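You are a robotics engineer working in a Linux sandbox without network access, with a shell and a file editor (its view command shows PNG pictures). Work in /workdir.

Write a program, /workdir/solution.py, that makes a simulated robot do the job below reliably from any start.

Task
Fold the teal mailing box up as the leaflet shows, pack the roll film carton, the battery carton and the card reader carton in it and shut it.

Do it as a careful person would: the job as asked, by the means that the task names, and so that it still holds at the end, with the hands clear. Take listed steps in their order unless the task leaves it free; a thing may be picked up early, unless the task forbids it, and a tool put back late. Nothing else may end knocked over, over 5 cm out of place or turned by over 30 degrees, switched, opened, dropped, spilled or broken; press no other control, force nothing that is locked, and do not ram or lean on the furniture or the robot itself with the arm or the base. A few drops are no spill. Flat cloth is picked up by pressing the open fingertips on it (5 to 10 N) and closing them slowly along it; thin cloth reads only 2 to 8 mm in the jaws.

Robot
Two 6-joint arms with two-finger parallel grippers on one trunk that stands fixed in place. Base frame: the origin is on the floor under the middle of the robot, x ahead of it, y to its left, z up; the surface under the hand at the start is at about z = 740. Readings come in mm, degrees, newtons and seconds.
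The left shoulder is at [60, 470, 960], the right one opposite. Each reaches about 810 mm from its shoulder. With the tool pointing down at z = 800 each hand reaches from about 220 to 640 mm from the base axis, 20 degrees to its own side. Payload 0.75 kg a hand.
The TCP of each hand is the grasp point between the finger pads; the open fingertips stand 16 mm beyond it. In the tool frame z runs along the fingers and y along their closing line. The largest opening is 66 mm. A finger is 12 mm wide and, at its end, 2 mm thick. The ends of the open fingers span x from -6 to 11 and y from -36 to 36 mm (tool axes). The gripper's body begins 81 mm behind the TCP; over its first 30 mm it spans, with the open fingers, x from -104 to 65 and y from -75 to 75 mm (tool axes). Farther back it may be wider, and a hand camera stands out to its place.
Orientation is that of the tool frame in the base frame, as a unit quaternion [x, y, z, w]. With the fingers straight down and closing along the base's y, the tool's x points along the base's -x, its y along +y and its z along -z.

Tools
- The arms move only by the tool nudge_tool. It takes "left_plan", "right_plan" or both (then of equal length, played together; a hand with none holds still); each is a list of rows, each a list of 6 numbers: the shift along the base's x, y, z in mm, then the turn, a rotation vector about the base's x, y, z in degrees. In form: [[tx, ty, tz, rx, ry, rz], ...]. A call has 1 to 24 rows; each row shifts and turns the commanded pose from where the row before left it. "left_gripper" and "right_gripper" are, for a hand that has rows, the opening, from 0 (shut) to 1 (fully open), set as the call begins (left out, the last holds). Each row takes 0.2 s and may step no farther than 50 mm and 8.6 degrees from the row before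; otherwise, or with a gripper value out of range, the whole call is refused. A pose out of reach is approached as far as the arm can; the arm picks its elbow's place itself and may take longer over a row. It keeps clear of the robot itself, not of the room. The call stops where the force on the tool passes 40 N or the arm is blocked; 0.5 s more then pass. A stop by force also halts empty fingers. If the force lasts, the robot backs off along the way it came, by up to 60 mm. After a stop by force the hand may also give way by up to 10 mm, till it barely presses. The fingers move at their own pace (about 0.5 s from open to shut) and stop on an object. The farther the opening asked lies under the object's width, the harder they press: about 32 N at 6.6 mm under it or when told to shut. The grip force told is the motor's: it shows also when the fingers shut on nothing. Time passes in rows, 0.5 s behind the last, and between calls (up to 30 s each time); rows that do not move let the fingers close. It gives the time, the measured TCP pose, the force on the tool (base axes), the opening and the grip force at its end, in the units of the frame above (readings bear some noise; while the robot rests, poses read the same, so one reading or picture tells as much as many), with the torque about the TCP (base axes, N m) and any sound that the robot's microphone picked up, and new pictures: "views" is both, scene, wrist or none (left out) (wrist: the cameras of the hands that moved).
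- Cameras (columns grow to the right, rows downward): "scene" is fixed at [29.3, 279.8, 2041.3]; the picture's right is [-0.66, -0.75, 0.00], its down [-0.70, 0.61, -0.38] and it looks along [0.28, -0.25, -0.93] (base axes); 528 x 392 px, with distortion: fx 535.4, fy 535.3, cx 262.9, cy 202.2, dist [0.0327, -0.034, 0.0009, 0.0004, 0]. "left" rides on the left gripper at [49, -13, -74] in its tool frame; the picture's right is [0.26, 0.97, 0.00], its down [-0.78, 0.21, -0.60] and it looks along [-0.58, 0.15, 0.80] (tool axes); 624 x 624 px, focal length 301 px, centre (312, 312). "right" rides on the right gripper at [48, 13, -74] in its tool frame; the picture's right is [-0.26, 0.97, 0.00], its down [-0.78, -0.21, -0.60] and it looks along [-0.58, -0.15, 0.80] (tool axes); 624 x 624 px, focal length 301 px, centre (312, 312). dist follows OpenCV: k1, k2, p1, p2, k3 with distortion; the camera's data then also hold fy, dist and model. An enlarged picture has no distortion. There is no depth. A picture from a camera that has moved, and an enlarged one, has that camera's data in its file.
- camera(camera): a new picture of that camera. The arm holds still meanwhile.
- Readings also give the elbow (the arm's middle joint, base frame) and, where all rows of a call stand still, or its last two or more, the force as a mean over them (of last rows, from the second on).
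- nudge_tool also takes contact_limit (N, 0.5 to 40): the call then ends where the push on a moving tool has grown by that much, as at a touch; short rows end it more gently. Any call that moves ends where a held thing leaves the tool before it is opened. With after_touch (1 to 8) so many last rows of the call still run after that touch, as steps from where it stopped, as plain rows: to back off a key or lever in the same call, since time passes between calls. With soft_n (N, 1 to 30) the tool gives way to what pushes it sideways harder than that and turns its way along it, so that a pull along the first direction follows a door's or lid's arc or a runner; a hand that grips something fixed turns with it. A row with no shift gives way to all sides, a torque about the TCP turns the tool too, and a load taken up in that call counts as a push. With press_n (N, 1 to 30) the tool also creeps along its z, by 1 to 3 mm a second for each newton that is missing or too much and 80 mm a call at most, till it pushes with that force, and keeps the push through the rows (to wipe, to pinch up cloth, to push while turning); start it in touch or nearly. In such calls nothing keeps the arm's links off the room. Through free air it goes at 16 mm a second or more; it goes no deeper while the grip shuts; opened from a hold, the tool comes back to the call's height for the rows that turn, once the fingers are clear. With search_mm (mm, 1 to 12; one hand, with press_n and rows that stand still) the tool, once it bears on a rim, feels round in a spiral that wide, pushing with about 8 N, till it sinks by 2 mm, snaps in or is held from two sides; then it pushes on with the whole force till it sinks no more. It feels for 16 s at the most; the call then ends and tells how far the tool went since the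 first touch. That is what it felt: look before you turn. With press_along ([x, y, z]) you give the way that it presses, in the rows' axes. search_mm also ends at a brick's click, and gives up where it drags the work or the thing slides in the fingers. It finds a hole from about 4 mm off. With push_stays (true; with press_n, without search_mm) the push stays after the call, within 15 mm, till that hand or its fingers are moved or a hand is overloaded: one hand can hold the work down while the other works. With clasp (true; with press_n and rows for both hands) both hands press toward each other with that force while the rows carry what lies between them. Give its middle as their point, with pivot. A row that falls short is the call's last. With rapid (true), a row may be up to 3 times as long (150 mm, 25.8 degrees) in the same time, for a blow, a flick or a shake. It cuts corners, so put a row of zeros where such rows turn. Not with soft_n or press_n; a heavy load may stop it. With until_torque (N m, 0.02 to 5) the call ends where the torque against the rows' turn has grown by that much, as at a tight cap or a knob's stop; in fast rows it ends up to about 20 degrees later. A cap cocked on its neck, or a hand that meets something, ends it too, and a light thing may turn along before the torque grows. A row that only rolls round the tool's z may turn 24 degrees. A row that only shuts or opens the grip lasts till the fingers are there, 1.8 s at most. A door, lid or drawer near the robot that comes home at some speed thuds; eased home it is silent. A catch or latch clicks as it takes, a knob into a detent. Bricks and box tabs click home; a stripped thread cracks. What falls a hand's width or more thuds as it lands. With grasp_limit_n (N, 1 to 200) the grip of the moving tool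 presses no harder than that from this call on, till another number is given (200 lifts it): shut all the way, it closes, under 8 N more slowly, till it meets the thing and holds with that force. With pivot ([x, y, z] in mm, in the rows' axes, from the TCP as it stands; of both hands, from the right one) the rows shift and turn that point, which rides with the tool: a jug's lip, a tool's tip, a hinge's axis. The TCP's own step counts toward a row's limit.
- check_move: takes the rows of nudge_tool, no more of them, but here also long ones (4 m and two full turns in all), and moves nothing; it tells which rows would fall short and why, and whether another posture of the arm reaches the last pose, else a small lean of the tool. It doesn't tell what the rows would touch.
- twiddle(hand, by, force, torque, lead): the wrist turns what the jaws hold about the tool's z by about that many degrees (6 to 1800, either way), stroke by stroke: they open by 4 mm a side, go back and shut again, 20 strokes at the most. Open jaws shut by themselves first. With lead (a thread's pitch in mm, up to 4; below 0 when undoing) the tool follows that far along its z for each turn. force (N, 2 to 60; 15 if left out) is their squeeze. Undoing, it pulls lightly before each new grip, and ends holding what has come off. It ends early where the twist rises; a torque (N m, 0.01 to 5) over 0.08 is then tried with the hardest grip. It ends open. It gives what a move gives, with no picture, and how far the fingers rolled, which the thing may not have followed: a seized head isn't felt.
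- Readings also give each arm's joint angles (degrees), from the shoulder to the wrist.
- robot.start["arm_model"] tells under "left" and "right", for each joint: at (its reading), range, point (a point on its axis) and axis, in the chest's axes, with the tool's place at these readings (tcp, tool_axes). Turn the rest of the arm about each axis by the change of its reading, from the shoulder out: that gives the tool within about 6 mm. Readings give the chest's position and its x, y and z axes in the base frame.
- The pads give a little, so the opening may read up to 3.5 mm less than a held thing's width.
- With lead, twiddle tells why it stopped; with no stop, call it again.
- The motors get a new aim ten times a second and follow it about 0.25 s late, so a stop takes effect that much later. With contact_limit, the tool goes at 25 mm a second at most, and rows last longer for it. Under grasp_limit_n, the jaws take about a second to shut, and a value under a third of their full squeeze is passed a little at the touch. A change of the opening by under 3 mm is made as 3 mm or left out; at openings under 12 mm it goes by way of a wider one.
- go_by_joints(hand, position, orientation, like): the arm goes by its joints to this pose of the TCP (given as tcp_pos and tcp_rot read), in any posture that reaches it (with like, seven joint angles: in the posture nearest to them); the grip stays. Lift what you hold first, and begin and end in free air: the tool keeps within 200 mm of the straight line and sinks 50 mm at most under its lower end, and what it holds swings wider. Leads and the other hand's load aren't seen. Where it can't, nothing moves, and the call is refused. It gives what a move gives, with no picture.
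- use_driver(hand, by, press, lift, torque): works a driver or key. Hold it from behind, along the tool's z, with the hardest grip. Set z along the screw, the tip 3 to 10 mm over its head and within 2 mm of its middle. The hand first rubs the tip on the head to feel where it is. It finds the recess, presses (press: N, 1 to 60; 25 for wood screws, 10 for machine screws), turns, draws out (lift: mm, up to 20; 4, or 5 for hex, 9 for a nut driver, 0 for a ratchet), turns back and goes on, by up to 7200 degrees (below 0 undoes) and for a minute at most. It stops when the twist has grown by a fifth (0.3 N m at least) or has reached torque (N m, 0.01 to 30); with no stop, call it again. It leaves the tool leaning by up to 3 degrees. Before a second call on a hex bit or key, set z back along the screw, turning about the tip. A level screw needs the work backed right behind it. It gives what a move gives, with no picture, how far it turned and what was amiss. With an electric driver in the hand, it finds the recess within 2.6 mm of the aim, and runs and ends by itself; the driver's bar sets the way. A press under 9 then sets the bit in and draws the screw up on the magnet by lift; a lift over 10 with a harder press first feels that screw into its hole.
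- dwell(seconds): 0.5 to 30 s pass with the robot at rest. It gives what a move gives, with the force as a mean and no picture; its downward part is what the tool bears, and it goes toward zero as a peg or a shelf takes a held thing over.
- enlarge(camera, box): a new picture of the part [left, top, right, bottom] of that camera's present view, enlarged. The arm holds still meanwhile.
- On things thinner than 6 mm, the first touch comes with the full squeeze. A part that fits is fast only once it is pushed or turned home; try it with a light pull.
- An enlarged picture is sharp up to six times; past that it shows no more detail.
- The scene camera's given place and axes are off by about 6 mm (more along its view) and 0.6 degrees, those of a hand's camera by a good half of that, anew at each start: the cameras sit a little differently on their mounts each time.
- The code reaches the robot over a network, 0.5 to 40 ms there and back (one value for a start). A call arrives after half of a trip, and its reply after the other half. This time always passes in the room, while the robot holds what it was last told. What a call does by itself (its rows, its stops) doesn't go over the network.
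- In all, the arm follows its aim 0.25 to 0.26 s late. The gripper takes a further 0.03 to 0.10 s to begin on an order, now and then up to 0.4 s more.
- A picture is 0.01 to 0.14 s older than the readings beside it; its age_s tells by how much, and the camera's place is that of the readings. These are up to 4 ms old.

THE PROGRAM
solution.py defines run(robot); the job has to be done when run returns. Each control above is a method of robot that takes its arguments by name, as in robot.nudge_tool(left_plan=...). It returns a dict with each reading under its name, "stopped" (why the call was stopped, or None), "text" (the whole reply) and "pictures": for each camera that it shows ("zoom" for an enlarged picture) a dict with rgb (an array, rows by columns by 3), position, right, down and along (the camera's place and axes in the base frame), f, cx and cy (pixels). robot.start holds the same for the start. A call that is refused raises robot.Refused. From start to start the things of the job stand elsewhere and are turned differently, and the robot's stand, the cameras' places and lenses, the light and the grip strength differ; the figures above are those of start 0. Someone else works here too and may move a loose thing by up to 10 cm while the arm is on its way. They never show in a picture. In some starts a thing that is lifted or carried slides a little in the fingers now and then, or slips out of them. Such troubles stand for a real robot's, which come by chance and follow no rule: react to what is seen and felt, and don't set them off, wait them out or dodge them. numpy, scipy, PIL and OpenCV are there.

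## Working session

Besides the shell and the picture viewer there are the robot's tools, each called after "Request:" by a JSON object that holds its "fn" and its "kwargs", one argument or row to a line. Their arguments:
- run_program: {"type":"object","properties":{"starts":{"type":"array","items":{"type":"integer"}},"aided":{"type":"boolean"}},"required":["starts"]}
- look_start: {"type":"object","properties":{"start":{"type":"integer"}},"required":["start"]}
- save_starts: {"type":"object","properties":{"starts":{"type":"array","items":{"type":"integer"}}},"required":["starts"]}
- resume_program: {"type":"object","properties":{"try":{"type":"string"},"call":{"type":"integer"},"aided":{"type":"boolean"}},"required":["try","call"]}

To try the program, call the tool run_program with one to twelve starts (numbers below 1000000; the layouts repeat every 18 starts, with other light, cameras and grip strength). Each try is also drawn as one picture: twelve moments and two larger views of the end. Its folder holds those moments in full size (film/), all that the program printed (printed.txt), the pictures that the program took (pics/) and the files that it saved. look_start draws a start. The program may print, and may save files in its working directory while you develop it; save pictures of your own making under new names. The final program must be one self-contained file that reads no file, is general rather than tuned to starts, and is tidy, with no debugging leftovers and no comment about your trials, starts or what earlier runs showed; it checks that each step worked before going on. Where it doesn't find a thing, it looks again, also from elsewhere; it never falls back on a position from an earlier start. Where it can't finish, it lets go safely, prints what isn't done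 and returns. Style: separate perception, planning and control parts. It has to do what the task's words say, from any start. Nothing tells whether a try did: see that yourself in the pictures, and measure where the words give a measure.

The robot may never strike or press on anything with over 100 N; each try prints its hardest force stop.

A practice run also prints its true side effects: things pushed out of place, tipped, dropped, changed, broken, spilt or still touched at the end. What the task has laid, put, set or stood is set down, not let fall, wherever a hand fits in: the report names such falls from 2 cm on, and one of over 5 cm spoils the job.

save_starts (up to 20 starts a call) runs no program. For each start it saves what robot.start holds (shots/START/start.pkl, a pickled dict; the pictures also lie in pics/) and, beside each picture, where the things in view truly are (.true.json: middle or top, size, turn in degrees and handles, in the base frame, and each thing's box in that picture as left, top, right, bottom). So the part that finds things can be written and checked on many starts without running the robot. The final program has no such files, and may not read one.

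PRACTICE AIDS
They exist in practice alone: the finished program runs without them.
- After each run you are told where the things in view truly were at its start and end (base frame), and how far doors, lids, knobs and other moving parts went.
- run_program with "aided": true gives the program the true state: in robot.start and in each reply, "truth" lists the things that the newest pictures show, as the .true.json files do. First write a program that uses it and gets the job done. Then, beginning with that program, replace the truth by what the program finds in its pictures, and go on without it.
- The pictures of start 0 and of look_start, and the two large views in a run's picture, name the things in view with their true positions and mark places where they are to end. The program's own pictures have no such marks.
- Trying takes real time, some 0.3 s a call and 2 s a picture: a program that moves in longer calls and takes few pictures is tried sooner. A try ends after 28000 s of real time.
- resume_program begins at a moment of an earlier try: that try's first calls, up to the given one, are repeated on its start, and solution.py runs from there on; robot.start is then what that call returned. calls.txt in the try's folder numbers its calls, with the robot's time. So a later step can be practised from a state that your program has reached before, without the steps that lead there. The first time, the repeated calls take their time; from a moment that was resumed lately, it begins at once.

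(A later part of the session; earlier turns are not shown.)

```bash
cd /workdir && cat dev/k_job.py
```

```text
WORDS = dict(sideL="left side wall", sideR="right side wall", earFL="left front ear", earFR="right front ear",
             earBL="left back ear", earBR="right back ear", wingL="left wing", wingR="right wing", flap="lid flap")


class Job:
    """The steps of the job, and their order. A step is tried once for each of the detours, with the box that far
    (x, y, yaw) from its usual place."""

    DETOURS = ((0, 0, 0), (0, 0, 0), (6, -10, -4), (-5, 8, 4), (0, 0, 0), (0, -15, 0))

    def __init__(self, robot):
        self.rig, self.world = Rig(robot), World()
        self.hands = Hands(self.rig, self.world)
        self.eyes = Eyes(self.rig, self.hands, self.world)
        self.arms = self.rig.arms
        self.tries, self.passed, self.lifted, self.shunned = Counter(), set(), set(), []

    def steps(self):
        """Each step: its name, by how much (degrees or mm) it isn't done, where the box has to lie for it
        (x, y, yaw), what does it, and the creases or the carton that this works on."""
        a = self.world.angles

        def fold(name, least, station, action, verb="folding"):
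            return f"{verb} the {WORDS[name]}", least - a[name], station, action, (name,)

        def from_flat(name, least, station):
            flat = name not in self.lifted and a[name] < min(least - 10, 55)
            yield f"lifting the {WORDS[name]}", np.inf if flat else 0, station, self.lift_edge, (name,)
            yield fold(name, least, station, self.fold_up)

        if not is_locked(a):
            far, near, front = (395, 155, 7), (315, 172, 0), (320, 110, -10)
            yield from from_flat("sideR", 50, (308, 155, 7))
            yield from from_flat("sideL", 50, far)
            for side, station in (("L", far), ("R", near)):
                yield fold("earF" + side, 64, station, self.fold_ear)
                yield fold("earB" + side, 60, station, self.fold_ear)
                yield fold("side" + side, 65, station, self.stand_side, "standing")
            end = on_inner_wall(*(a[name] for name in FRONT), WIDTHS["inner"])[0]
            yield "lifting the inner wall", 14 - end[2], near, self.lift_edge, FRONT[::-1]
            yield "creasing the inner wall", 40 - a["top"] - a["inner"], front, self.crease_inner, FRONT
            yield "raising the front wall", 18 - a["front"], front, self.raise_front, FRONT
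            yield "locking the inner wall", np.inf, front, self.roll_front, FRONT
        station = 330, 43, 0
        if a["back"] < 12:
            yield from from_flat("wingR", 87, (335, 50, 10))
            yield from from_flat("wingL", 87, (345, 60, -20))
            yield from from_flat("flap", 45, station)
            yield fold("earBR", 87, station, self.fold_ear, "squaring")
            yield fold("earBL", 87, station, self.fold_ear, "squaring")
        yield "raising the back wall", 18 - a["back"], station, self.raise_lid, ("back", "lid")
        for name in CARTONS:
            yield f"packing the {name} carton", 0 if name in self.world.packed else np.inf, station, self.pack, (name,)
        yield "shutting the lid", 0 if is_shut(a) else np.inf, station, self.shut, COVER
        yield "pressing the front wall home", 1, station, self.press_home, ()

    def open_steps(self):
        """The steps that aren't done. One that has been tried may fall a little short, and one that has been left
        behind is taken up again only if it has come far undone."""
        return [step for step in self.steps() if step[1] > (15 if step[0] in self.passed else 3 * min(self.tries[step[0]], 3))]

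    def work(self):
        self.eyes.survey()
        while steps := self.open_steps():
            what, _, station, action, things = steps[0]
            self.passed.update(takewhile(lambda name: name != what, (step[0] for step in self.steps())))
            self.passed.discard(what)
            if self.tries[what] >= len(self.DETOURS):
                return
            self.bring(flat_pose(*np.add(station, self.DETOURS[self.tries[what]]), self.world.box[2, 3]), self.tries[what] > 0)
            self.tries[what] += 1
            self.attempt(what, action, *things)

    def attempt(self, what, action, *things):
        """Does one thing, frees the hands if it goes wrong, and looks what has come of it."""
        went_through = True
        try:
            action(*things)
        except (Trouble, self.rig.robot.Refused) as trouble:
            print(f"While {what}: {trouble}")
            went_through = False
            self.hands.let_go(*HANDS)
        self.eyes.look(*(thing for thing in things if isinstance(thing, str) and thing in CREASES))
        return went_through

    def bring(self, station, exactly):
        """Slides the box to where a step needs it, in shorter goes if that fails."""
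        world, share = self.world, 1.0
        for _ in range(10):
            shift = inverse(world.box) @ station
            if max(np.linalg.norm(shift[:2, 3]) / 12, abs(yaw_of(shift)) / 6) < (0.6 if exactly else 1) or share < 0.2:
                return
            goal = blend(world.box, next_stage(world.box, station), share)
            slid = self.attempt("sliding the box", self.tow if is_locked(world.angles) else self.drag, goal)
            share = 1.0 if slid else share / 2

    def hold(self, hand, stroke, first=True):
        self.hands.reach(hand, stroke)
        if first:
            self.eyes.confirm()
        self.hands.perform(hand, stroke)
        self.hands.press_harder(hand)

    def drag(self, goal):
        """Slides the card over the table under the fingertips of both hands, if both can get at it."""
        world, hands, stages = self.world, self.hands, stages_between(self.world.box, goal)
        room = world.room()
        worth, *strokes = best_pair(*(rated(arm, drags(arm, stages, room), np.eye(4), room) for arm in self.arms.values()))
        if worth == -np.inf:
            return self.tow(goal)
        strokes = dict(zip(HANDS, strokes))
        for hand, stroke in strokes.items():
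            hands.reach(hand, stroke.seen_from(inverse(world.box)))
        self.eyes.confirm()
        for run in ("press", "slide"):
            self.rig.play({hand: self.arms[hand].line(stroke.marks(np.eye(4), run)) for hand, stroke in strokes.items()},
                          rest=1)
        world.box = goal
        hands.settle(*HANDS, within=3.0)
        hands.rise(*HANDS)

    def tow(self, goal):
        """Slides the box over the table by one of its walls."""
        world, hands, stages = self.world, self.hands, stages_between(self.world.box, goal)
        hand, stroke = hands.team(
            lambda arm: (stroke.seen_from(inverse(world.box)) for stroke in tows(arm, stages, world.angles)))
        hands.reach(hand, stroke)
        self.eyes.confirm()
        hands.perform(hand, stroke, "grip", grasp_limit_n=14)
        hands.perform(hand, stroke, "slide", rest=1)
        hands.perform(hand, stroke, "ease", grasp_limit_n=200)
        world.box = goal

    def held_down(self, strokes, spots):
        """Lets one hand press the card on the table at one of the spots and brings the other to the start of one
        of its strokes. Gives that hand and stroke."""
        hand, stroke, holding = self.hands.team(strokes, self.hands.holding(spots))
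        self.hold(other(hand), holding)
        self.hands.reach(hand, stroke)
        return hand, stroke

    def fold_over(self, hand, stroke, **resting):
        """Presses a crease, lets it spring back and lifts both hands off."""
        self.world.creased.update(resting)
        self.hands.perform(hand, stroke, "fold", rest=1)
        self.hands.perform(hand, stroke, "ease")
        self.world.expect(**resting)
        self.hands.rise(*HANDS)

    def lift_edge(self, name, *others):
        hands = self.hands
        hand, stroke = hands.team(lambda arm: levers(name))
        hands.reach(hand, stroke)
        self.eyes.confirm()
        self.world.creased.update((name, *others))
        hands.perform(hand, stroke, "press")
        hands.perform(hand, stroke, "pinch", grasp_limit_n=9)
        hands.perform(hand, stroke, "lift", grasp_limit_n=16)
        slipped = self.arms[hand].opening < 2
        hands.perform(hand, stroke, "back", grasp_limit_n=200)
        if slipped:
            raise Trouble("the edge has slipped out of the fingers")
        self.lifted.add(name)
        self.world.expect(**{name: 18.0})
        hands.rise(hand)

    def fold_up(self, name):
        if name[:4] == "side":
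            deepest, rests, spots = 150, 68, [(0, -45), (30 if name == "sideL" else -30, 45), (0, 45)]
        else:
            deepest, rests, spots = *((108, 52) if name == "flap" else (172, 92)), [(0, 40), (0, 20), (0, 0)]
        hand, stroke = self.held_down(lambda arm: folds(self.world.angles, name, deepest), spots)
        self.lifted.discard(name)
        self.fold_over(hand, stroke, **{name: rests})

    def fold_ear(self, name):
        world, end = self.world, -1 if name[3] == "F" else 1
        spots = [(0, -end * 45), (0, -end * 100), (0, end * 100), (0, end * 150)]
        if is_locked(world.angles):
            spots = list(product((0, -35, 35), (0, -20)))
        hand, stroke = self.held_down(lambda arm: ear_pushes(arm, world.box, world.angles, name), spots)
        self.fold_over(hand, stroke, **{name: 92.0 if is_locked(world.angles) else 72.0})

    def stand_side(self, name):
        world = self.world
        hand, stroke = self.held_down(lambda arm: side_pushes(arm, world.box, world.angles, name),
                                      [(0, 100), (0, -100), (0, 160), (0, -150)])
        self.fold_over(hand, stroke, **{name: 68.0})

    def crease_inner(self, *_):
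        hand, stroke = self.held_down(lambda arm: inner_creasings(self.world.angles), [(0, 20), (0, 35), (0, 100)])
        self.hands.perform(hand, stroke, "press")
        self.fold_over(hand, stroke, front=3.0, top=10.0, inner=42.0)

    def raise_front(self, *_):
        hand, stroke = self.held_down(lambda arm: front_lifts(self.world.angles), [(0, -10), (0, 5), (0, 20), (0, 35)])
        self.hands.perform(hand, stroke)
        self.world.expect(front=27.0)
        self.hands.rise(*HANDS, by=30)

    def roll_front(self, *_):
        """One hand stands the front wall up and tips the inner wall over. The other presses the side walls upright,
        so that their ears get under it. Then the wall is rolled down and pinched."""
        world, hands, spots = self.world, self.hands, [(0, 30), (-15, 40), (0, 50)]
        hand, stroke, holding, *presses = hands.team(
            lambda arm: rolls(world.angles, 46), hands.holding(spots),
            *(lambda arm, name=name: ear_presses(world.angles, name) for name in ("earBL", "earBR")))
        helper = other(hand)
        self.hold(helper, holding)
        hands.reach(hand, stroke)
        hands.perform(hand, stroke, "tip", rest=1)
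        if (self.arms[hand].tool - self.arms[hand].aimed_tool)[2, 3] < -2:
            raise Trouble("the finger has slid over the inner wall")
        world.expect(front=85.0, top=8.0, inner=75.0, earFL=105.0, earFR=105.0)
        try:
            self.trap_ears(helper, presses)
            holdings = holds(self.arms[helper], world.box, spots + [(0, 100)])
            self.hold(helper, hands.beside(helper, holdings, stroke, "roll", "pinch"), first=False)
            self.roll_down(hand, stroke)
            hands.rise(helper, by=30)
            self.seat_tabs(hand)
        except Trouble:
            self.unroll(hand, stroke)
            raise
        hands.rise(helper, by=30)
        hands.perform(hand, stroke, "ease")
        world.expect(**LOCKED)
        hands.rise(*HANDS)

    def trap_ears(self, hand, presses):
        """Stands each side wall upright by its back ear, which takes its front ear under the inner wall."""
        hands = self.hands
        hands.rise(hand, by=30)
        for press, side in zip(presses, "LR"):
            hands.reach(hand, press)
            hands.perform(hand, press)
            self.world.expect(**{"side" + side: 80.0, "earF" + side: 90.0})
            hands.rise(hand, by=30)

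    def roll_down(self, hand, stroke):
        for mark in stroke.marks(self.world.box, "roll"):
            self.hands.move(hand, mark, openings={hand: mark.opening}, rest=1)
        if (self.arms[hand].tool - self.arms[hand].aimed_tool)[2, 3] > 29:
            raise Trouble("an ear is in the inner wall's way")
        self.hands.perform(hand, stroke, "pinch")
        self.world.expect(front=90.0, top=50.0, inner=115.0, sideL=88.0, sideR=88.0)

    def unroll(self, hand, stroke):
        """Lets the inner wall spring open again. The other hand stays if it holds the card down."""
        hands, helper = self.hands, other(hand)
        if hands.height(helper) > 12:
            hands.let_go(helper)
        else:
            hands.lean_on(helper, -15 * EZ)
        hands.perform(hand, stroke, *["undo"] * (hands.height(hand) < 45), "back", grasp_limit_n=200)
        self.world.expect(front=54.0, top=10.0, inner=60.0, sideL=71.0, sideR=71.0, earFL=76.0, earFR=76.0)

    def seat_tabs(self, hand):
        """With the double wall lightly pinched by one hand, both press it down till its tabs are in their slots."""
        hands, helper = self.hands, other(hand)
        press = hands.beside(helper, strip_presses())
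        hands.lean_on(hand, -4 * EZ, rest=4, openings={hand: 0}, grasp_limit_n=14)
        self.hold(helper, press, first=False)
        hands.press_harder(helper, reading=34)
        for force, squeeze in ((8, 10), (16, 10), (25, 10), (15, 7)):
            hands.lean_on(hand, -force * EZ, rest=3, openings={hand: 0}, grasp_limit_n=squeeze)
        hands.lean_on(hand, NO_PUSH, openings={hand: 20}, grasp_limit_n=200)

    def raise_lid(self, *creases):
        hand, stroke = self.held_down(lambda arm: lid_lifts(self.world.angles), [(0, 20), (0, 0)])
        self.world.creased.update(creases)
        self.hands.perform(hand, stroke)
        self.world.expect(back=26.0)
        self.hands.rise(*HANDS, by=30)

    def plan_carry(self, carton):
        """The hand, its grip and the carton's place in the box, all in the base frame."""
        world, room = self.world, self.world.room()
        places = packing_places(carton, world.packed.values())
        for place, hand in product(islice(places, 6), HANDS[::-1]):
            worth, *carry = best_carry(self.arms[hand], carton, world.box @ place, room)
            if worth > -np.inf:
                return hand, *carry
        raise Trouble("no hand can take the carton to the box")

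    def hover_over(self, name):
        """Finds a carton and brings a hand close over it. Gives the carton and how it is to be carried."""
        fallen, table = self.tries[f"packing the {name} carton"] > 1, self.world.box[2, 3]
        carton = self.eyes.find(name, fallen, self.shunned)
        for _ in range(4):
            hand, grip, goal = self.plan_carry(carton)
            self.hands.travel(hand, pose(HOVER * EZ) @ carton.place @ grip, carton.size[1] + 24)
            for height in (HOVER, 42):
                self.hands.move(hand, Mark(pose(height * EZ) @ carton.place @ grip, speed=60), rest=1)
                seen = self.eyes.find_below(hand, carton, [table + BOARD] + [table + CARD] * fallen)
                if seen is None:
                    self.shunned = self.shunned[-1:] + [carton.place[:2, 3]]
                    raise Trouble("the carton isn't where it was seen")
                shift = inverse(carton.place) @ seen.place
                carton = seen.seen_from(turn_about(seen.place[:3, 3], EZ * 180 * round(yaw_of(shift) / 180)))
                if np.linalg.norm(shift[:2, 3]) > height / 7 or abs(wrap(yaw_of(shift), 180)) > 10:
                    break
            else:
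                return carton, hand, grip, goal
        raise Trouble("the carton doesn't stay in one place")

    def pick(self, hand, carton, grip):
        """Feels for what the carton lies on, grips the carton and lifts it. Gives the tool's pose in its frame."""
        hands, arm, table = self.hands, self.arms[hand], self.world.box[2, 3]

        def lowest():
            return apply(arm.tool, finger_points(round(arm.opening)))[:, 2].min()

        def lower(level, speed):
            tool = carton.place @ grip
            tool[2, 3] += level - apply(tool, finger_points(round(arm.opening)))[:, 2].min()
            hands.move(hand, Mark(tool, speed=speed), rest=1)

        hands.move(hand, Mark(pose(38 * EZ) @ carton.place @ grip))
        for level, speed, highest in ((table + BOARD + 4, 80, 16), (table - 2, 40, 12)):
            lower(level, speed)
            if lowest() > table + BOARD + highest:
                raise Trouble("a finger has landed on something")
        support = lowest()
        lower(support + 3, 60)
        self.rig.play({}, {hand: 0}, rest=4, grasp_limit_n=18)
        if abs(arm.opening - carton.size[1]) > 6:
            raise Trouble("the carton isn't in the fingers")
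        held = inverse(pose((support - carton.place[2, 3]) * EZ) @ carton.place) @ arm.tool
        held[1, 3] = grip[1, 3]
        hands.move(hand, Mark(pose(25 * EZ) @ arm.aimed_tool, speed=80), carrying=True)
        return held

    def put(self, hand, carton, held, place):
        """Carries the carton to a place, sets it down there and lets go."""
        hands, arm = self.hands, self.arms[hand]
        above = pose(HOVER * EZ) @ place @ held
        self.rig.play({hand: route(arm, above, round(arm.opening), self.world.room(), None, lowest=95)}, carrying=True)
        held = self.eyes.find_in_hand(hand, carton, held)
        if arm.opening < carton.size[1] - 8:
            raise Trouble("the carton has slipped out")
        hands.move(hand, Mark(pose(15 * EZ) @ place @ held, speed=100), Mark(pose(5 * EZ) @ place @ held, speed=40),
                   rest=1, carrying=True)
        hands.settle(hand, within=1.5, carrying=True)
        hands.move(hand, Mark(place @ held, arm.push - 2 * EZ, 30), rest=1, carrying=True)
        self.rig.play({}, {hand: carton.size[1] + 9}, rest=2, grasp_limit_n=200)
        hands.move(hand, Mark(pose(25 * EZ) @ place @ held, speed=80), Mark(above, speed=100))

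    def pack(self, name):
        world = self.world
        carton, hand, grip, goal = self.hover_over(name)
        if not (self.tries[f"packing the {name} carton"] > 2 and is_packed(carton.seen_from(inverse(world.box)))):
            held = self.pick(hand, carton, grip)
            try:
                self.put(hand, carton, held, goal)
            except Trouble:
                if self.arms[hand].opening > carton.size[1] - 8 and self.arms[hand].pinching:
                    self.put(hand, carton, held, carton.place)
                raise
            carton = self.eyes.find_below(hand, Carton(name, goal, carton.size, 1.0), [goal[2, 3]], 0.3)
        if carton is None or not is_packed(carton.seen_from(inverse(world.box))):
            raise Trouble("the carton doesn't lie where it was to go")
        world.packed[name] = carton.seen_from(inverse(world.box))
        self.shunned = []

    def shut(self, *creases):
        world, hands = self.world, self.hands
        world.creased.update(creases)
        if world.angles["back"] + world.angles["lid"] > 155:
            hand, stroke = hands.team(lambda arm: lid_presses(world.angles))
            hands.reach(hand, stroke)
            self.eyes.confirm()
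            hands.perform(hand, stroke)
        else:
            hand, stroke, flap = hands.team(lambda arm: lid_pushes(world.angles), lambda arm: flap_pushes(world.angles))
            helper = other(hand)
            hands.reach(helper, flap)
            self.eyes.confirm()
            hands.perform(helper, flap, "press")
            hands.reach(hand, stroke)
            hands.perform(hand, stroke, "lift", "fold")
            hands.perform(helper, flap, "take", rest=1)
            hands.perform(hand, stroke, "prop", "brace")
            for run in ("fold", "tuck", "shut", "ease"):
                hands.perform(helper, flap, run, rest=1)
            hands.perform(hand, stroke, "ease")
        world.expect(**SHUT)
        hands.rise(*HANDS, by=40)
        hands.withdraw()
        self.rig.call("dwell", seconds=5)

    def press_home(self):
        """Presses once more on the double front wall, which rises a little in its slots as time goes by."""
        hands = self.hands
        hand, stroke = hands.team(lambda arm: strip_presses((-20, 20), -66))
        self.hold(hand, stroke)
        hands.press_harder(hand, reading=34)
        hands.lean_on(hand, self.arms[hand].push @ self.world.box[:3, :3], rest=6)
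        hands.rise(hand)


def run(robot):
    job = Job(robot)
    try:
        job.work()
    except (Trouble, robot.Refused) as trouble:
        print("Stopped:", trouble)
        with suppress(Trouble, robot.Refused):
            job.hands.let_go(*HANDS)
            job.hands.withdraw()
    left = [step[0] for step in job.open_steps()]
    print("Not done: " + ", ".join(left) if left else "The box is folded, packed and shut.")
```

```bash
cd /workdir && cat dev/i_hands.py dev/j_eyes.py dev/g_rig.py dev/z_dev.py
```

```text
class World:
    """What is known of the box: its pose, its creases' angles, which of them have been bent, and the cartons in it
    (in its frame). `far` tells how far ahead the table is known to be free."""

    def __init__(self):
        self.box, self.far = flat_pose(0, 0, 0, TABLE_Z), Room.FAR
        self.angles, self.creased, self.packed = dict.fromkeys(CREASES, 0.0), set(), {}

    def expect(self, **angles):
        self.angles.update(angles)
        self.creased.update(angles)

    def corners(self, margin=0.0):
        points = np.concatenate([apply(self.box @ m, np.c_[PANELS[name][3], np.zeros(len(PANELS[name][3]))])
                                 for name, m in panel_poses(self.angles).items()])
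        return np.concatenate([points + margin * vec(x, y, 0) for x in (-1, 1) for y in (-1, 1)])

    def room(self):
        return Room(self.box, self.angles, self.far, [carton.seen_from(self.box) for carton in self.packed.values()])


def other(hand):
    return HANDS[1 - HANDS.index(hand)]


class Hands:
    """Chooses strokes for the two hands and moves the hands along them."""

    def __init__(self, rig, world):
        self.rig, self.world, self.arms = rig, world, rig.arms
        eye = vec(*rig.robot.start["pictures"]["scene"]["position"])
        self.parked = {hand: parking(arm, eye) for hand, arm in self.arms.items()}

    def team(self, work, *helps):
        """The working hand, its stroke, and the other hand's stroke for each of its jobs. Each argument gives
        the strokes that an arm has to choose from."""
        best, box, room = (-np.inf,), self.world.box, self.world.room()
        for hand, arm in self.arms.items():
            helper = self.arms[other(hand)]
            choices = rated(arm, work(arm), box, room)
            if choices:
                worth, *strokes = best_team(choices, *(rated(helper, job(helper), box, room) for job in helps))
                best = max(best, (worth, hand, *strokes), key=lambda choice: choice[0])
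        if best[0] == -np.inf:
            raise Trouble("the hands find no way to share the work")
        return best[1:]

    def beside(self, hand, strokes, busy=Stroke(0), *runs):
        """The best of these strokes for one hand while the other stays where it is or goes on with its stroke."""
        partner, box = self.arms[other(hand)], self.world.box
        tools = [partner.tool] + [mark.tool for mark in busy.marks(box, *runs)]
        staying = ENOUGH, Stroke(0), swept(tools, round(partner.opening))
        stroke = best_pair([staying], rated(self.arms[hand], strokes, box, self.world.room()))[2]
        if stroke is None:
            raise Trouble(f"there is no room for the {hand} hand")
        return stroke

    def height(self, hand):
        """How high the fingertips are over the table."""
        return float(apply(self.arms[hand].tool, (3, 0, 16))[2] - self.world.box[2, 3])

    def holding(self, spots):
        return lambda arm: holds(arm, self.world.box, spots)

    def travel(self, hand, tool, opening):
        arm = self.arms[hand]
        if arm.adrift:
            self.rig.jump(hand, arm.aim)
        self.rig.play({hand: route(arm, tool, opening, self.world.room(), self.arms[other(hand)])}, {hand: opening})

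    def reach(self, hand, stroke):
        """Brings a hand through free air to where a stroke begins."""
        self.travel(hand, stroke.marks(self.world.box)[0].tool, stroke.opening)

    def move(self, hand, *marks, **options):
        self.rig.play({hand: self.arms[hand].line(marks)}, **options)

    def perform(self, hand, stroke, *runs, **options):
        for opening, marks in groupby(stroke.marks(self.world.box, *runs), lambda mark: mark.opening):
            self.move(hand, *marks, openings=None if opening is None else {hand: opening}, **options)

    def lean_on(self, hand, force, rest=2, **options):
        """The hand stays where it is aimed and pushes with this force, given in the box's frame."""
        self.move(hand, Mark(self.arms[hand].aimed_tool, self.world.box[:3, :3] @ force), rest=rest, **options)

    def press_harder(self, hand, by=8.0, reading=30.0):
        """Presses down harder, but only till the force reads so much: the robot stops at 40 N."""
        arm = self.arms[hand]
        self.move(hand, Mark(arm.aimed_tool, arm.push - np.clip(reading - arm.force, 0, by) * EZ))

    def settle(self, *hands, within=2.0, **options):
        """Pushes against the joints' friction till the hands are, seen from above, where they are aimed."""
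        for _ in range(3):
            lags = {hand: (self.arms[hand].aimed_tool - self.arms[hand].tool)[:3, 3] * (1, 1, 0) for hand in hands}
            if max(map(np.linalg.norm, lags.values())) < within:
                return
            self.rig.play({hand: [(self.arms[hand].aim, self.arms[hand].push + np.clip(0.7 * lag, -6, 6))]
                           for hand, lag in lags.items()}, rest=1, **options)

    def rise(self, *hands, by=50):
        """Stops pushing and lifts the hands; an arm that is stretched far draws in as it rises."""
        paths = {}
        for hand in hands:
            arm = self.arms[hand]
            here = arm.aimed_tool
            here[:2, 3] = arm.tool[:2, 3]
            inward = unit(arm.kin.shoulder - here[:3, 3]) * (1, 1, 0)
            tops = [pose(by * (EZ + share * inward)) @ here for share in (0, 0.3, 0.8)]
            top = next((top for top in tops if arm.kin.margin(arm.kin.solve(top, arm.aim)) > 2), here)
            paths[hand] = arm.line([Mark(here), Mark(top)])
        self.rig.play(paths)

    def let_go(self, *hands):
        """Frees the hands from whatever they pinch or press."""
        openings = {hand: self.arms[hand].opening + 22 for hand in hands if self.arms[hand].pinching}
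        if openings:
            self.rig.play({}, openings, rest=2, grasp_limit_n=200)
        self.rise(*hands, by=60)

    def withdraw(self):
        """Takes both hands away to their own sides."""
        paths = {}
        for hand, arm in self.arms.items():
            if arm.adrift:
                self.rig.jump(hand, arm.aim)
            if np.abs(arm.aim - self.parked[hand]).max() > 3:
                paths[hand] = route(arm, arm.kin.forward(self.parked[hand]), 0, self.world.room(), None, forced=True)
        if paths:
            self.rig.play(paths)
class Eyes:
    """Takes pictures and keeps the knowledge of the world up to date."""

    def __init__(self, rig, hands, world):
        self.rig, self.hands, self.world, self.arms = rig, hands, world, rig.arms
        self.scene, self.doubted = Picture(rig.robot.start["pictures"]["scene"]).told_pose, None

    def scene_view(self, points):
        return self.rig.close_up(self.scene, points), self.scene

    def hand_view(self, hand):
        arm = self.arms[hand]
        return self.rig.picture(hand), arm.model.camera(arm.readings)

    def view_from_above(self, hand, point, height):
        self.hands.withdraw()
        self.hands.travel(hand, overlook(self.arms[hand], point, height), 66)
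        return self.hand_view(hand)

    def sight_blank(self, hand):
        """Views the flat blank from many postures of one arm."""
        arm, box = self.arms[hand], self.world.box
        errors, sightings = np.eye(4), []
        for q in survey_postures(arm, box):
            self.rig.play({hand: arm.swing(q)}, {hand: 66}, rest=2, views="wrist")
            guess = arm.model.camera(arm.readings)
            fit = Fit(Picture(self.rig.reply["pictures"][hand]), guess @ errors, box, {},
                      spread_of(camera=(8, 4))).run((40, 30, 16, 8, 4))
            if fit.share() > 0.7:
                errors = inverse(guess) @ fit.state()[0]
                sightings.append((hand, arm.readings, inverse(box) @ fit.state()[0], fit.spread()[:6, :6]))
        self.rig.play({hand: arm.swing(self.hands.parked[hand])})
        return sightings

    def survey(self):
        """Finds the flat blank and, with it as a target, how the arms and the cameras truly stand."""
        world = self.world
        for hand in HANDS:
            self.rig.jump(hand, self.hands.parked[hand])
        for attempt in range(4):
            view = (self.rig.picture("scene"), self.scene) if attempt < 2 else \
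                self.view_from_above(HANDS[attempt % 2], vec(400, 100, TABLE_Z), 300)
            world.box = search_box(*view, [world.angles], TABLE_Z, range(0, 360, 4))[1]
            self.hands.withdraw()
            picture, _ = self.scene_view(world.corners(25))
            overview = Fit(picture, self.scene, world.box, {}, spread_of(camera=(6, 0.6), box=(6, 2))).run((24, 12, 6, 4))
            if overview.share() < 0.6:
                continue
            camera, world.box, _ = overview.state()
            sightings = [self.sight_blank(hand) for hand in HANDS]
            if min(map(len, sightings)) < 4 or astray(self.scene_view(world.corners(25))[0], *overview.state()) > 0.15:
                continue
            models, box = calibrate(sum(sightings, []), world.box)
            for hand, arm in self.arms.items():
                arm.model = models[hand]
            guess, world.box = box @ inverse(world.box) @ camera, box
            self.scene = Fit(picture, guess, box, {}, spread_of(camera=(6, 0.6))).run((6, 4)).state()[0]
            world.far = max(world.far, world.corners()[:, 0].max() - 30)
            return
        raise Trouble("the flat blank isn't found")

    def fits(self, doubtful):
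        """Fits of the box, each from a wider search or from another place than the one before."""
        world = self.world
        shapes, yaws = [world.angles], yaw_of(world.box) + np.arange(-60, 61, 4)
        if "back" in world.creased:
            shapes += [{**world.angles, **guess, "flap": 53.0} for guess in COVER_GUESSES]
            yaws = yaw_of(world.box) + np.arange(-24, 25, 6)

        def searched(view):
            return search_box(*view, shapes, world.box[2, 3], yaws)[::-1]

        def fitted(view, sureness, box, angles):
            return best_fit(*view, sureness, box, angles, world.creased, doubtful)

        yield fitted(self.scene_view(world.corners(30)), (0.1, 0.01), world.box, world.angles)
        world.box, world.angles = searched((self.rig.picture("scene"), self.scene))
        yield fitted(self.scene_view(world.corners(30)), (0.1, 0.01), world.box, world.angles)
        for hand in HANDS:
            with suppress(Trouble):
                view = self.view_from_above(hand, world.corners().mean(0) * (1, 1, 0) + TABLE_Z * EZ, 290)
                yield fitted(view, (0.5, 0.15), *searched(view))

    def look(self, *doubtful):
        """Finds how the box stands now; the doubtful creases may stand at any angle."""
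        self.hands.withdraw()
        world, best = self.world, (-np.inf, None)
        for fit in self.fits(doubtful):
            best = max(best, (fit.share() - 2 * astray(fit.picture, *fit.state()), fit), key=lambda entry: entry[0])
            if best[0] > 0.45:
                break
        if best[0] < 0.1:
            raise Trouble("the box isn't seen clearly")
        _, box, world.angles = best[1].state()
        world.box = flat_pose(*box[:2, 3], yaw_of(box), world.box[2, 3])

    def confirm(self):
        """Makes sure that the box still lies where it was seen. If the same doubt has just been settled by a look
        with the hands away, it came from the hands in the picture."""
        world, doubted, self.doubted = self.world, self.doubted, None
        if doubted is not None and np.abs(doubted - world.corners()).max() < 5:
            return
        if astray(*self.scene_view(world.corners(30)), world.box, world.angles) > 0.3:
            self.doubted = world.corners()
            raise Trouble("the box has been moved")

    def find(self, name, anyhow, shunned):
        """Finds a carton on the table; `anyhow` if it may have fallen. It isn't at the shunned places."""
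        table = self.world.box[2, 3]
        low, high = vec(210, -480), vec(690, 260 if anyhow else 80)
        found = []
        for point in (None, (400, -300, table), (540, -200, table), (380, -80, table)):
            view = self.scene_view(block(*zip(low, high), (table, table), 200)) if point is None else \
                self.view_from_above("right", vec(*point), 240)
            found.append(find_carton(*view, name, low, high, [table + BOARD], anyhow, shunned))
            if found[-1].clearness > 0.42:
                break
        return max(found, key=lambda carton: carton.clearness)

    def find_below(self, hand, carton, levels, least=0.4):
        """The carton as the hand's camera sees it near where it is expected; None if it doesn't show."""
        middle = carton.place[:2, 3]
        seen = find_carton(*self.hand_view(hand), carton.name, middle - 45, middle + 45, levels,
                           turned_over=carton.size[2] != CARTONS[carton.name][2])
        return seen if seen.clearness > least else None

    def find_in_hand(self, hand, carton, grip):
        """The tool's pose in the frame of the carton that it holds, which may have slid along the fingers."""
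        picture, _ = self.hand_view(hand)
        camera = grip @ self.arms[hand].model.mount
        colour = carton_colour(picture, carton.name, picture.f / np.linalg.norm(camera[:3, 3]))
        seen = max((fit_carton(picture, camera, colour, carton.name, carton.size, 0.0, vec(x, 0, 0)) for x in (-10, 0, 10)),
                   key=lambda seen: seen.clearness)
        sure = seen.clearness > 0.4 and abs(seen.place[0, 3]) < 20
        return pose((-seen.place[0, 3], 0, 0)) @ grip if sure else grip
class Trouble(Exception):
    """A step could not be done."""


NO_PUSH = np.zeros(3)


class Mark:
    """A pose that the tool is to pass, the force (N) it is to push with there, the speed (mm/s) of the way
    and, if the fingers are to move, their opening (mm) for the way."""

    def __init__(self, tool, push=NO_PUSH, speed=150.0, opening=None):
        self.tool, self.push, self.speed, self.opening = tool, np.asarray(push, float), speed, opening

    def seen_from(self, frame):
        return Mark(frame @ self.tool, frame[:3, :3] @ self.push, self.speed, self.opening)


class Arm:
    """One arm's state. Its paths list, for each row of 0.2 s, the true joint angles and the tool's push."""

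    SAG = vec(0, 0.203, 0.088, 0.705, 0.6, 0)
    REST = vec(0, 0.147, 0.086, 0, 0, 0)
    FRICTION = vec(0.138, 0.57, 0.076, 0.106, 0.238, 0.168)
    LOAD_FRICTION = vec(0, 0.084, 0.102, 0, 0, 0)
    GIVE = vec(0.25, 0.21, 0.14, 0.8, 0.48, 2.0)

    def __init__(self, hand):
        self.hand = hand
        self.told = Kinematics(hand)
        self.model = ArmModel(hand)
        self.readings = self.sent = self.wanted = self.trail = None
        self.heading, self.strain, self.adrift = np.ones(6), np.zeros(6), True
        self.opening, self.asked_opening, self.force, self.push = 66.0, 66.0, 0.0, NO_PUSH

    def update(self, reply):
        q = np.delete(reply[self.hand + "_joint angles"], 2)
        told = pose(reply[self.hand + "_tcp_pos"], Rotation.from_quat(reply[self.hand + "_tcp_rot"]).as_matrix())
        finer = self.told.solve(told, q)
        self.readings = (finer + q) / 2 if finer is not None and np.abs(finer - q).max() < 0.5 else q
        self.opening, self.force = reply[self.hand + "_opening"], np.linalg.norm(reply[self.hand + "_force"])

    def reset(self):
        """After a stop the robot aims at about where it is."""
        self.wanted, self.strain, self.heading, self.adrift = self.readings, np.zeros(6), np.zeros(6), True
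        self.sent = self.command(self.joints, NO_PUSH)

    @property
    def pinching(self):
        return self.opening > self.asked_opening + 1.2

    @property
    def stance(self):
        return self.aim, self.push

    @property
    def kin(self):
        return self.model.kin

    @property
    def joints(self):
        return self.readings + self.model.offset

    @property
    def aim(self):
        return self.wanted + self.model.offset

    @property
    def tool(self):
        return self.kin.forward(self.joints)

    @property
    def aimed_tool(self):
        return self.kin.forward(self.aim)

    def strain_of(self, joints, push):
        return self.GIVE * (push @ self.kin.jacobian(joints)[:3]) / 1000

    def command(self, joints, push):
        """The joint command that brings the soft joints to these angles, against weight and friction,
        while the tool pushes with this force."""
        wanted = joints - self.model.offset
        strain = self.strain_of(joints, push)
        step = wanted + strain - self.wanted - self.strain
        self.heading = np.where(np.abs(step) > 0.004, np.sign(step), self.heading)
        self.wanted, self.strain, self.push = wanted, strain, push
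        load = self.told.weight_torques(wanted)
        drag = self.FRICTION + self.LOAD_FRICTION * np.abs(load)
        return wanted + strain - self.SAG * load - self.REST + self.heading * drag

    def rewind(self, row, shortfall):
        """The last call ended with this row, so many mm short of its aim."""
        before, after = self.trail[row - 1:row + 1]
        length = np.linalg.norm((self.told.forward(after[0]) - self.told.forward(before[0]))[:3, 3])
        share, self.adrift = min(shortfall / max(length, 0.1), 1), True
        self.sent, self.wanted, self.strain, self.push = (b + share * (a - b) for a, b in zip(before, after))

    def rows(self, path):
        rows, self.trail = [], [(self.sent, self.wanted, self.strain, self.push)]
        for joints, push in path:
            command = self.command(joints, push)
            a, b = self.told.forward(self.sent), self.told.forward(command)
            row = np.r_[b[:3, 3] - a[:3, 3], rotvec(b[:3, :3] @ a[:3, :3].T)]
            excess = max(np.linalg.norm(row[:3]) / 49.5, np.linalg.norm(row[3:]) / 8.5)
            if excess > 1:
                row /= excess
                command = self.told.solve(pose(a[:3, 3] + row[:3], turn(row[3:]) @ a[:3, :3]), command)
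            rows.append(row.tolist())
            self.sent = command
            self.trail.append((self.sent, self.wanted, self.strain, self.push))
        return rows

    def line(self, marks, start=None):
        """A path along straight lines through these marks."""
        q, push = start or self.stance
        a, path = self.kin.forward(q), []
        for mark in marks:
            b = mark.tool
            steps = max(np.linalg.norm(b[:3, 3] - a[:3, 3]) / (0.2 * mark.speed), np.linalg.norm(mark.push - push) / 13,
                        np.linalg.norm(rotvec(b[:3, :3] @ a[:3, :3].T)) / min(6.0, 2.0 + 0.04 * mark.speed), 0.5)
            steps = int(np.ceil(steps - 0.05))
            for s in np.arange(1, steps + 1) / steps:
                q = self.kin.solve(blend(a, b, s), q)
                if self.kin.margin(q) < 1:
                    raise Trouble(f"the {self.hand} hand can't reach {b[:3, 3].round()}")
                path.append((q, push + s * (mark.push - push)))
            a, push = b, mark.push
        return path

    def swing(self, goal, start=None):
        """A path that is straight in the joints."""
        start = self.aim if start is None else start
        poses = [self.kin.forward(start + s * (goal - start)) for s in np.linspace(0, 1, 13)]
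        steps = max(max(np.linalg.norm(b[:3, 3] - a[:3, 3]) / 36, np.linalg.norm(rotvec(b @ inverse(a))) / 7)
                    for a, b in zip(poses, poses[1:])) * 12
        steps = int(max(steps, np.abs(goal - start).max() / 10)) + 1
        return [(start + (goal - start) * (i + 1) / steps, NO_PUSH) for i in range(steps)]


class Rig:
    """Talks to the robot."""

    def __init__(self, robot):
        self.robot = robot
        self.arms = {hand: Arm(hand) for hand in HANDS}
        self.note(robot.start)

    def note(self, reply):
        self.reply = reply
        for arm in self.arms.values():
            if arm.hand + "_tcp_pos" in reply:
                arm.update(reply)
        return reply

    def call(self, name, **arguments):
        return self.note(getattr(self.robot, name)(**arguments))

    def jump(self, hand, joints):
        """Goes by the joints, which also makes the commanded pose known."""
        arm = self.arms[hand]
        arm.wanted = arm.readings
        command = arm.command(joints, NO_PUSH)
        goal = arm.told.forward(command)
        self.call("go_by_joints", hand=hand, position=goal[:3, 3].tolist(),
                  orientation=Rotation.from_matrix(goal[:3, :3]).as_quat().tolist(),
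                  like=np.insert(command, 2, 0).tolist())
        arm.sent, arm.adrift = command, False

    def play(self, paths, openings=None, rest=0, carrying=False, **options):
        """Plays the hands' paths together, with the fingers set to these openings (mm) as they begin."""
        openings = openings or {}
        paths = {hand: list(paths.get(hand) or [self.arms[hand].stance]) for hand in {**paths, **openings}}
        length, first = max(map(len, paths.values())) + rest, 0
        while first < length:
            arguments = dict(options)
            for hand, path in paths.items():
                path += [path[-1]] * (length - len(path))
                arguments[hand + "_plan"] = self.arms[hand].rows(path[first:first + 24])
                if hand in openings:
                    self.arms[hand].asked_opening = min(openings[hand], 66.0)
                    arguments[hand + "_gripper"] = self.arms[hand].asked_opening / 66.0
            reply = self.call("nudge_tool", **arguments)
            if reply["stopped"]:
                for hand, arm in self.arms.items():
                    paths.setdefault(hand, [arm.stance])
                    arm.reset()
                if carrying or "left the tool" not in reply["stopped"]:
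                    raise Trouble("a move was cut short: " + reply["stopped"])
                first += int(re.search(r"row (\d+)", reply["stopped"] + " row 1").group(1))
            else:
                first += self.rows_played(paths, reply["text"])

    def rows_played(self, hands, text):
        """A call ends with a row that falls short of its aim, which does no harm if it is by little."""
        found = re.search(r"(left|right) hand out of reach.*?row (\d+).*?short by ([\d.]+) mm and ([\d.]+)", text)
        if not found:
            return 24
        row, shift, angle = int(found[2]), float(found[3]), float(found[4])
        for hand in hands:
            self.arms[hand].rewind(row, shift * (hand == found[1]))
        if shift > 7 or angle > 3:
            raise Trouble(f"a pose was out of the {found[1]} hand's reach")
        return row

    def picture(self, camera):
        return Picture(self.call("camera", camera=camera)["pictures"][camera])

    def close_up(self, camera_pose, points):
        """The scene camera's enlarged picture of these points."""
        whole = self.robot.start["pictures"]["scene"]
        height, width = whole["rgb"].shape[:2]
        p = apply(inverse(camera_pose), points)
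        pixels = p[:, :2] / p[:, 2:] * whole["f"] + (whole["cx"], whole["cy"])
        low = np.clip(pixels.min(0) - 6, 0, (width - 40, height - 40))
        high = np.clip(pixels.max(0) + 6, low + 40, (width, height))
        return Picture(self.call("enlarge", camera="scene", box=[int(v) for v in (*low, *high)])["pictures"]["zoom"])


import pickle,time,base64,os,traceback,builtins
np.set_printoptions(precision=1,suppress=True,linewidth=220)
LOG=open('log.txt','w'); CALLS=[]; JOB=[None]; BASE=[0]; TRUTH={}; T0=time.time()
def log(*a): builtins.print(*a,file=LOG,flush=True)
def print(*a): builtins.print(*a); log('PRINT',*a)
SHORT={'left side':'sideL','right side':'sideR','left front ear':'earFL','right front ear':'earFR','left back ear':'earBL','right back ear':'earBR','front wall':'front','wall top':'top','inner wall':'inner','back wall':'back','lid':'lid','lid flap':'flap','left lid wing':'wingL','right lid wing':'wingR'}
def truth(): return {t['name'].replace('teal mailing box','').strip():t for t in JOB[0].rig.reply.get('truth',[])}
def tstr():
    T=truth()
    s=('T '+' '.join('%.0f'%v for v in (*T['']['centre'][:2],T['']['yaw']))+(f"/{T['']['tilt']}" if T['']['tilt'] else '') if '' in T else 'T')
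    return s+' '+' '.join(f"{SHORT[n]}={t['now']:.0f}" for n,t in sorted(T.items()) if n in SHORT and abs(t['now'])>1.5)
def ncall(): return len(CALLS)+BASE[0]
def astr(a): return ' '.join(f'{k}={v:.0f}' for k,v in a.items() if abs(v)>2)
def tipstr(h):
    job=JOB[0]; a=job.arms[h]; B=job.world.box; p=apply(inverse(B)@a.tool,(3,0,16)); w=apply(inverse(B)@a.aimed_tool,(3,0,16))
    f=lambda v:' '.join('%.0f'%x for x in v)
    return f"{h[0].upper()}[{f(p)}] e[{f(p-w)}] F[{f(vec(*job.rig.reply[h+'_force'])@B[:3,:3])}] o{a.opening:.1f}"
TAG=['']; NOW=[0]
_call=Rig.call
def call(self,name,**kw):
    r=_call(self,name,**kw); NOW[0]=r.get('t',NOW[0])
    CALLS.append((name,kw,{k:(v if k!='pictures' else {c:{a:(b if a!='rgb' else cv2.imencode('.png',b)[1]) for a,b in p.items()} for c,p in v.items()}) for k,v in r.items()},{h:(a.sent,a.wanted,a.heading,a.model.errors) for h,a in self.arms.items()}))
    if name in('nudge_tool','go_by_joints','dwell') and not os.environ.get('DRY'):
        for l in r['text'].split('\n'):
            if not l.startswith(('stops so far','t:','left_','right_','chest','left joints','right joints')): log(f'  #{ncall()} !!',l[:160])
        if name=='nudge_tool' and TAG[0] not in('travel','withdraw','survey','rise'): log(f'  #{ncall()}',TAG[0],*[tipstr(h) for h in HANDS if h+'_plan' in kw],tstr())
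    return r
Rig.call=call
def tagged(cls,name,label=None):
    f=getattr(cls,name)
    def g(self,*a,**k):
        old=TAG[0]; TAG[0]=label(*a) if label else name
        try: return f(self,*a,**k)
        finally: TAG[0]=old
    setattr(cls,name,g)
for n in('travel','withdraw','rise','lean_on','press_harder','settle'): tagged(Hands,n)
tagged(Eyes,'survey'); tagged(Hands,'perform',lambda h,s,*r:'+'.join(r or s.runs))
for n in('pick','put','drag','roll_front'): tagged(Job,n)
def after(owner,name,note):
    f=owner[name] if isinstance(owner,dict) else getattr(owner,name)
    def g(*a,**k):
        r=f(*a,**k); note(r,*a); return r
    owner.__setitem__(name,g) if isinstance(owner,dict) else setattr(owner,name,g)
def show(fit,*a):
    c,b,an=fit.state(); os.makedirs('fits',exist_ok=True)
    log(f'  #{ncall()} fit {fit.share():.2f} as {astray(fit.picture,c,b,an):.2f} box',b[:2,3],round(yaw_of(b),1),astr(an),'|',tstr())
    cv2.imwrite(f'fits/{ncall():03d}.jpg',draw_fit(fit)); pickle.dump((a[1:],CALLS[-1][2].get('pictures')),open(f'fits/{ncall():03d}.pkl','wb'))
def cstr(c,*a):
    if c is None: return log(f'  #{ncall()} carton None')
    t=truth().get(c.name+' carton'); log(f'  #{ncall()} carton',c.name,c.place[:3,3],round(yaw_of(c.place),1),c.size[1],'c%.2f'%c.clearness,'| T',t and (t['centre'],t['yaw'],t.get('tilt')))
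G=globals()
after(G,'best_fit',show); after(G,'find_carton',cstr); after(Eyes,'find_in_hand',lambda r,s,h,c,g:log('  in hand',r[:3,3]-g[:3,3],truth().get(c.name+' carton',{}).get('tilt')))
after(G,'best_team',lambda r,*a:log('  worth %.1f'%r[0]) if r[0]>-np.inf else None)
after(G,'calibrate',lambda r,s,b:log('  calib',len(s),r[1][:3,3],round(yaw_of(r[1]),1),tstr()))
after(G,'astray',lambda r,*a:log(f'  #{ncall()} astray %.2f'%r) if r>0.15 else None)
_attempt=Job.attempt
def attempt(self,what,action,*things):
    checkpoint(self,ncall()); log(f"== #{ncall()} t={NOW[0]:.0f} real={time.time()-T0:.0f}",what,self.tries[what],*[(t[:2,3],round(yaw_of(t))) for t in things if not isinstance(t,str)])
    if STOP and STOP(self,what): raise SystemExit
    return _attempt(self,what,action,*things)
Job.attempt=attempt; STOP=None
def checkpoint(job,name):
    os.makedirs('ck',exist_ok=True); w=dict(job.world.__dict__); w['packed']={k:c.__dict__ for k,c in w['packed'].items()}
    scene=dict(job.rig.robot.start['pictures']['scene']); scene['rgb']=np.zeros(scene['rgb'].shape[:2]+(0,),'u1')
    arms={h:{**{k:v for k,v in a.__dict__.items() if k not in('model','told')},'errors':a.model.errors} for h,a in job.arms.items()}
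    pickle.dump(dict(n=ncall(),world=w,arms=arms,scene=scene,cam=job.eyes.scene,tries=dict(job.tries),lifted=job.lifted,passed=job.passed,parked=job.hands.parked),open(f'ck/{name:03d}.pkl','wb'))
def restore(robot,blob):
    st=pickle.loads(base64.b64decode(blob)); BASE[0]=st['n']; robot.start.setdefault('pictures',{})['scene']=st['scene']
    job=Job.__new__(Job); job.rig=Rig.__new__(Rig); job.rig.robot=robot; job.arms=job.rig.arms={h:Arm(h) for h in HANDS}; job.rig.reply=robot.start
    job.world=World(); job.world.__dict__.update(st['world']); job.world.packed={k:Carton(**c) for k,c in job.world.packed.items()}
    job.hands=Hands(job.rig,job.world); job.hands.parked=st['parked']
    job.eyes=Eyes.__new__(Eyes); job.eyes.__dict__.update(rig=job.rig,hands=job.hands,world=job.world,arms=job.arms,scene=st['cam'],doubted=None,survey=lambda:None)
    job.tries=Counter({k:min(v,1) for k,v in st['tries'].items()} if KEEP else {}); job.shunned=[]; job.lifted=set(st.get('lifted',())); job.passed=set(st.get('passed',()))
    for h,a in st['arms'].items(): job.arms[h].model=ArmModel(h,a.pop('errors')); job.arms[h].__dict__.update(a)
    return job
KEEP=False
_run=run; _Job=Job
def run(robot):
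    job=JOB[0]=restore(robot,BLOB) if 'BLOB' in G else _Job(robot)
    G['Job']=lambda r:job
    try: main(job) if 'main' in G else _run(robot)
    except SystemExit: pass
    except Exception: log(traceback.format_exc()); builtins.print('CRASH')
    finally: pickle.dump(CALLS,open('log.pkl','wb')); log('end real s',round(time.time()-T0),'t',NOW[0],dict(job.tries))
```

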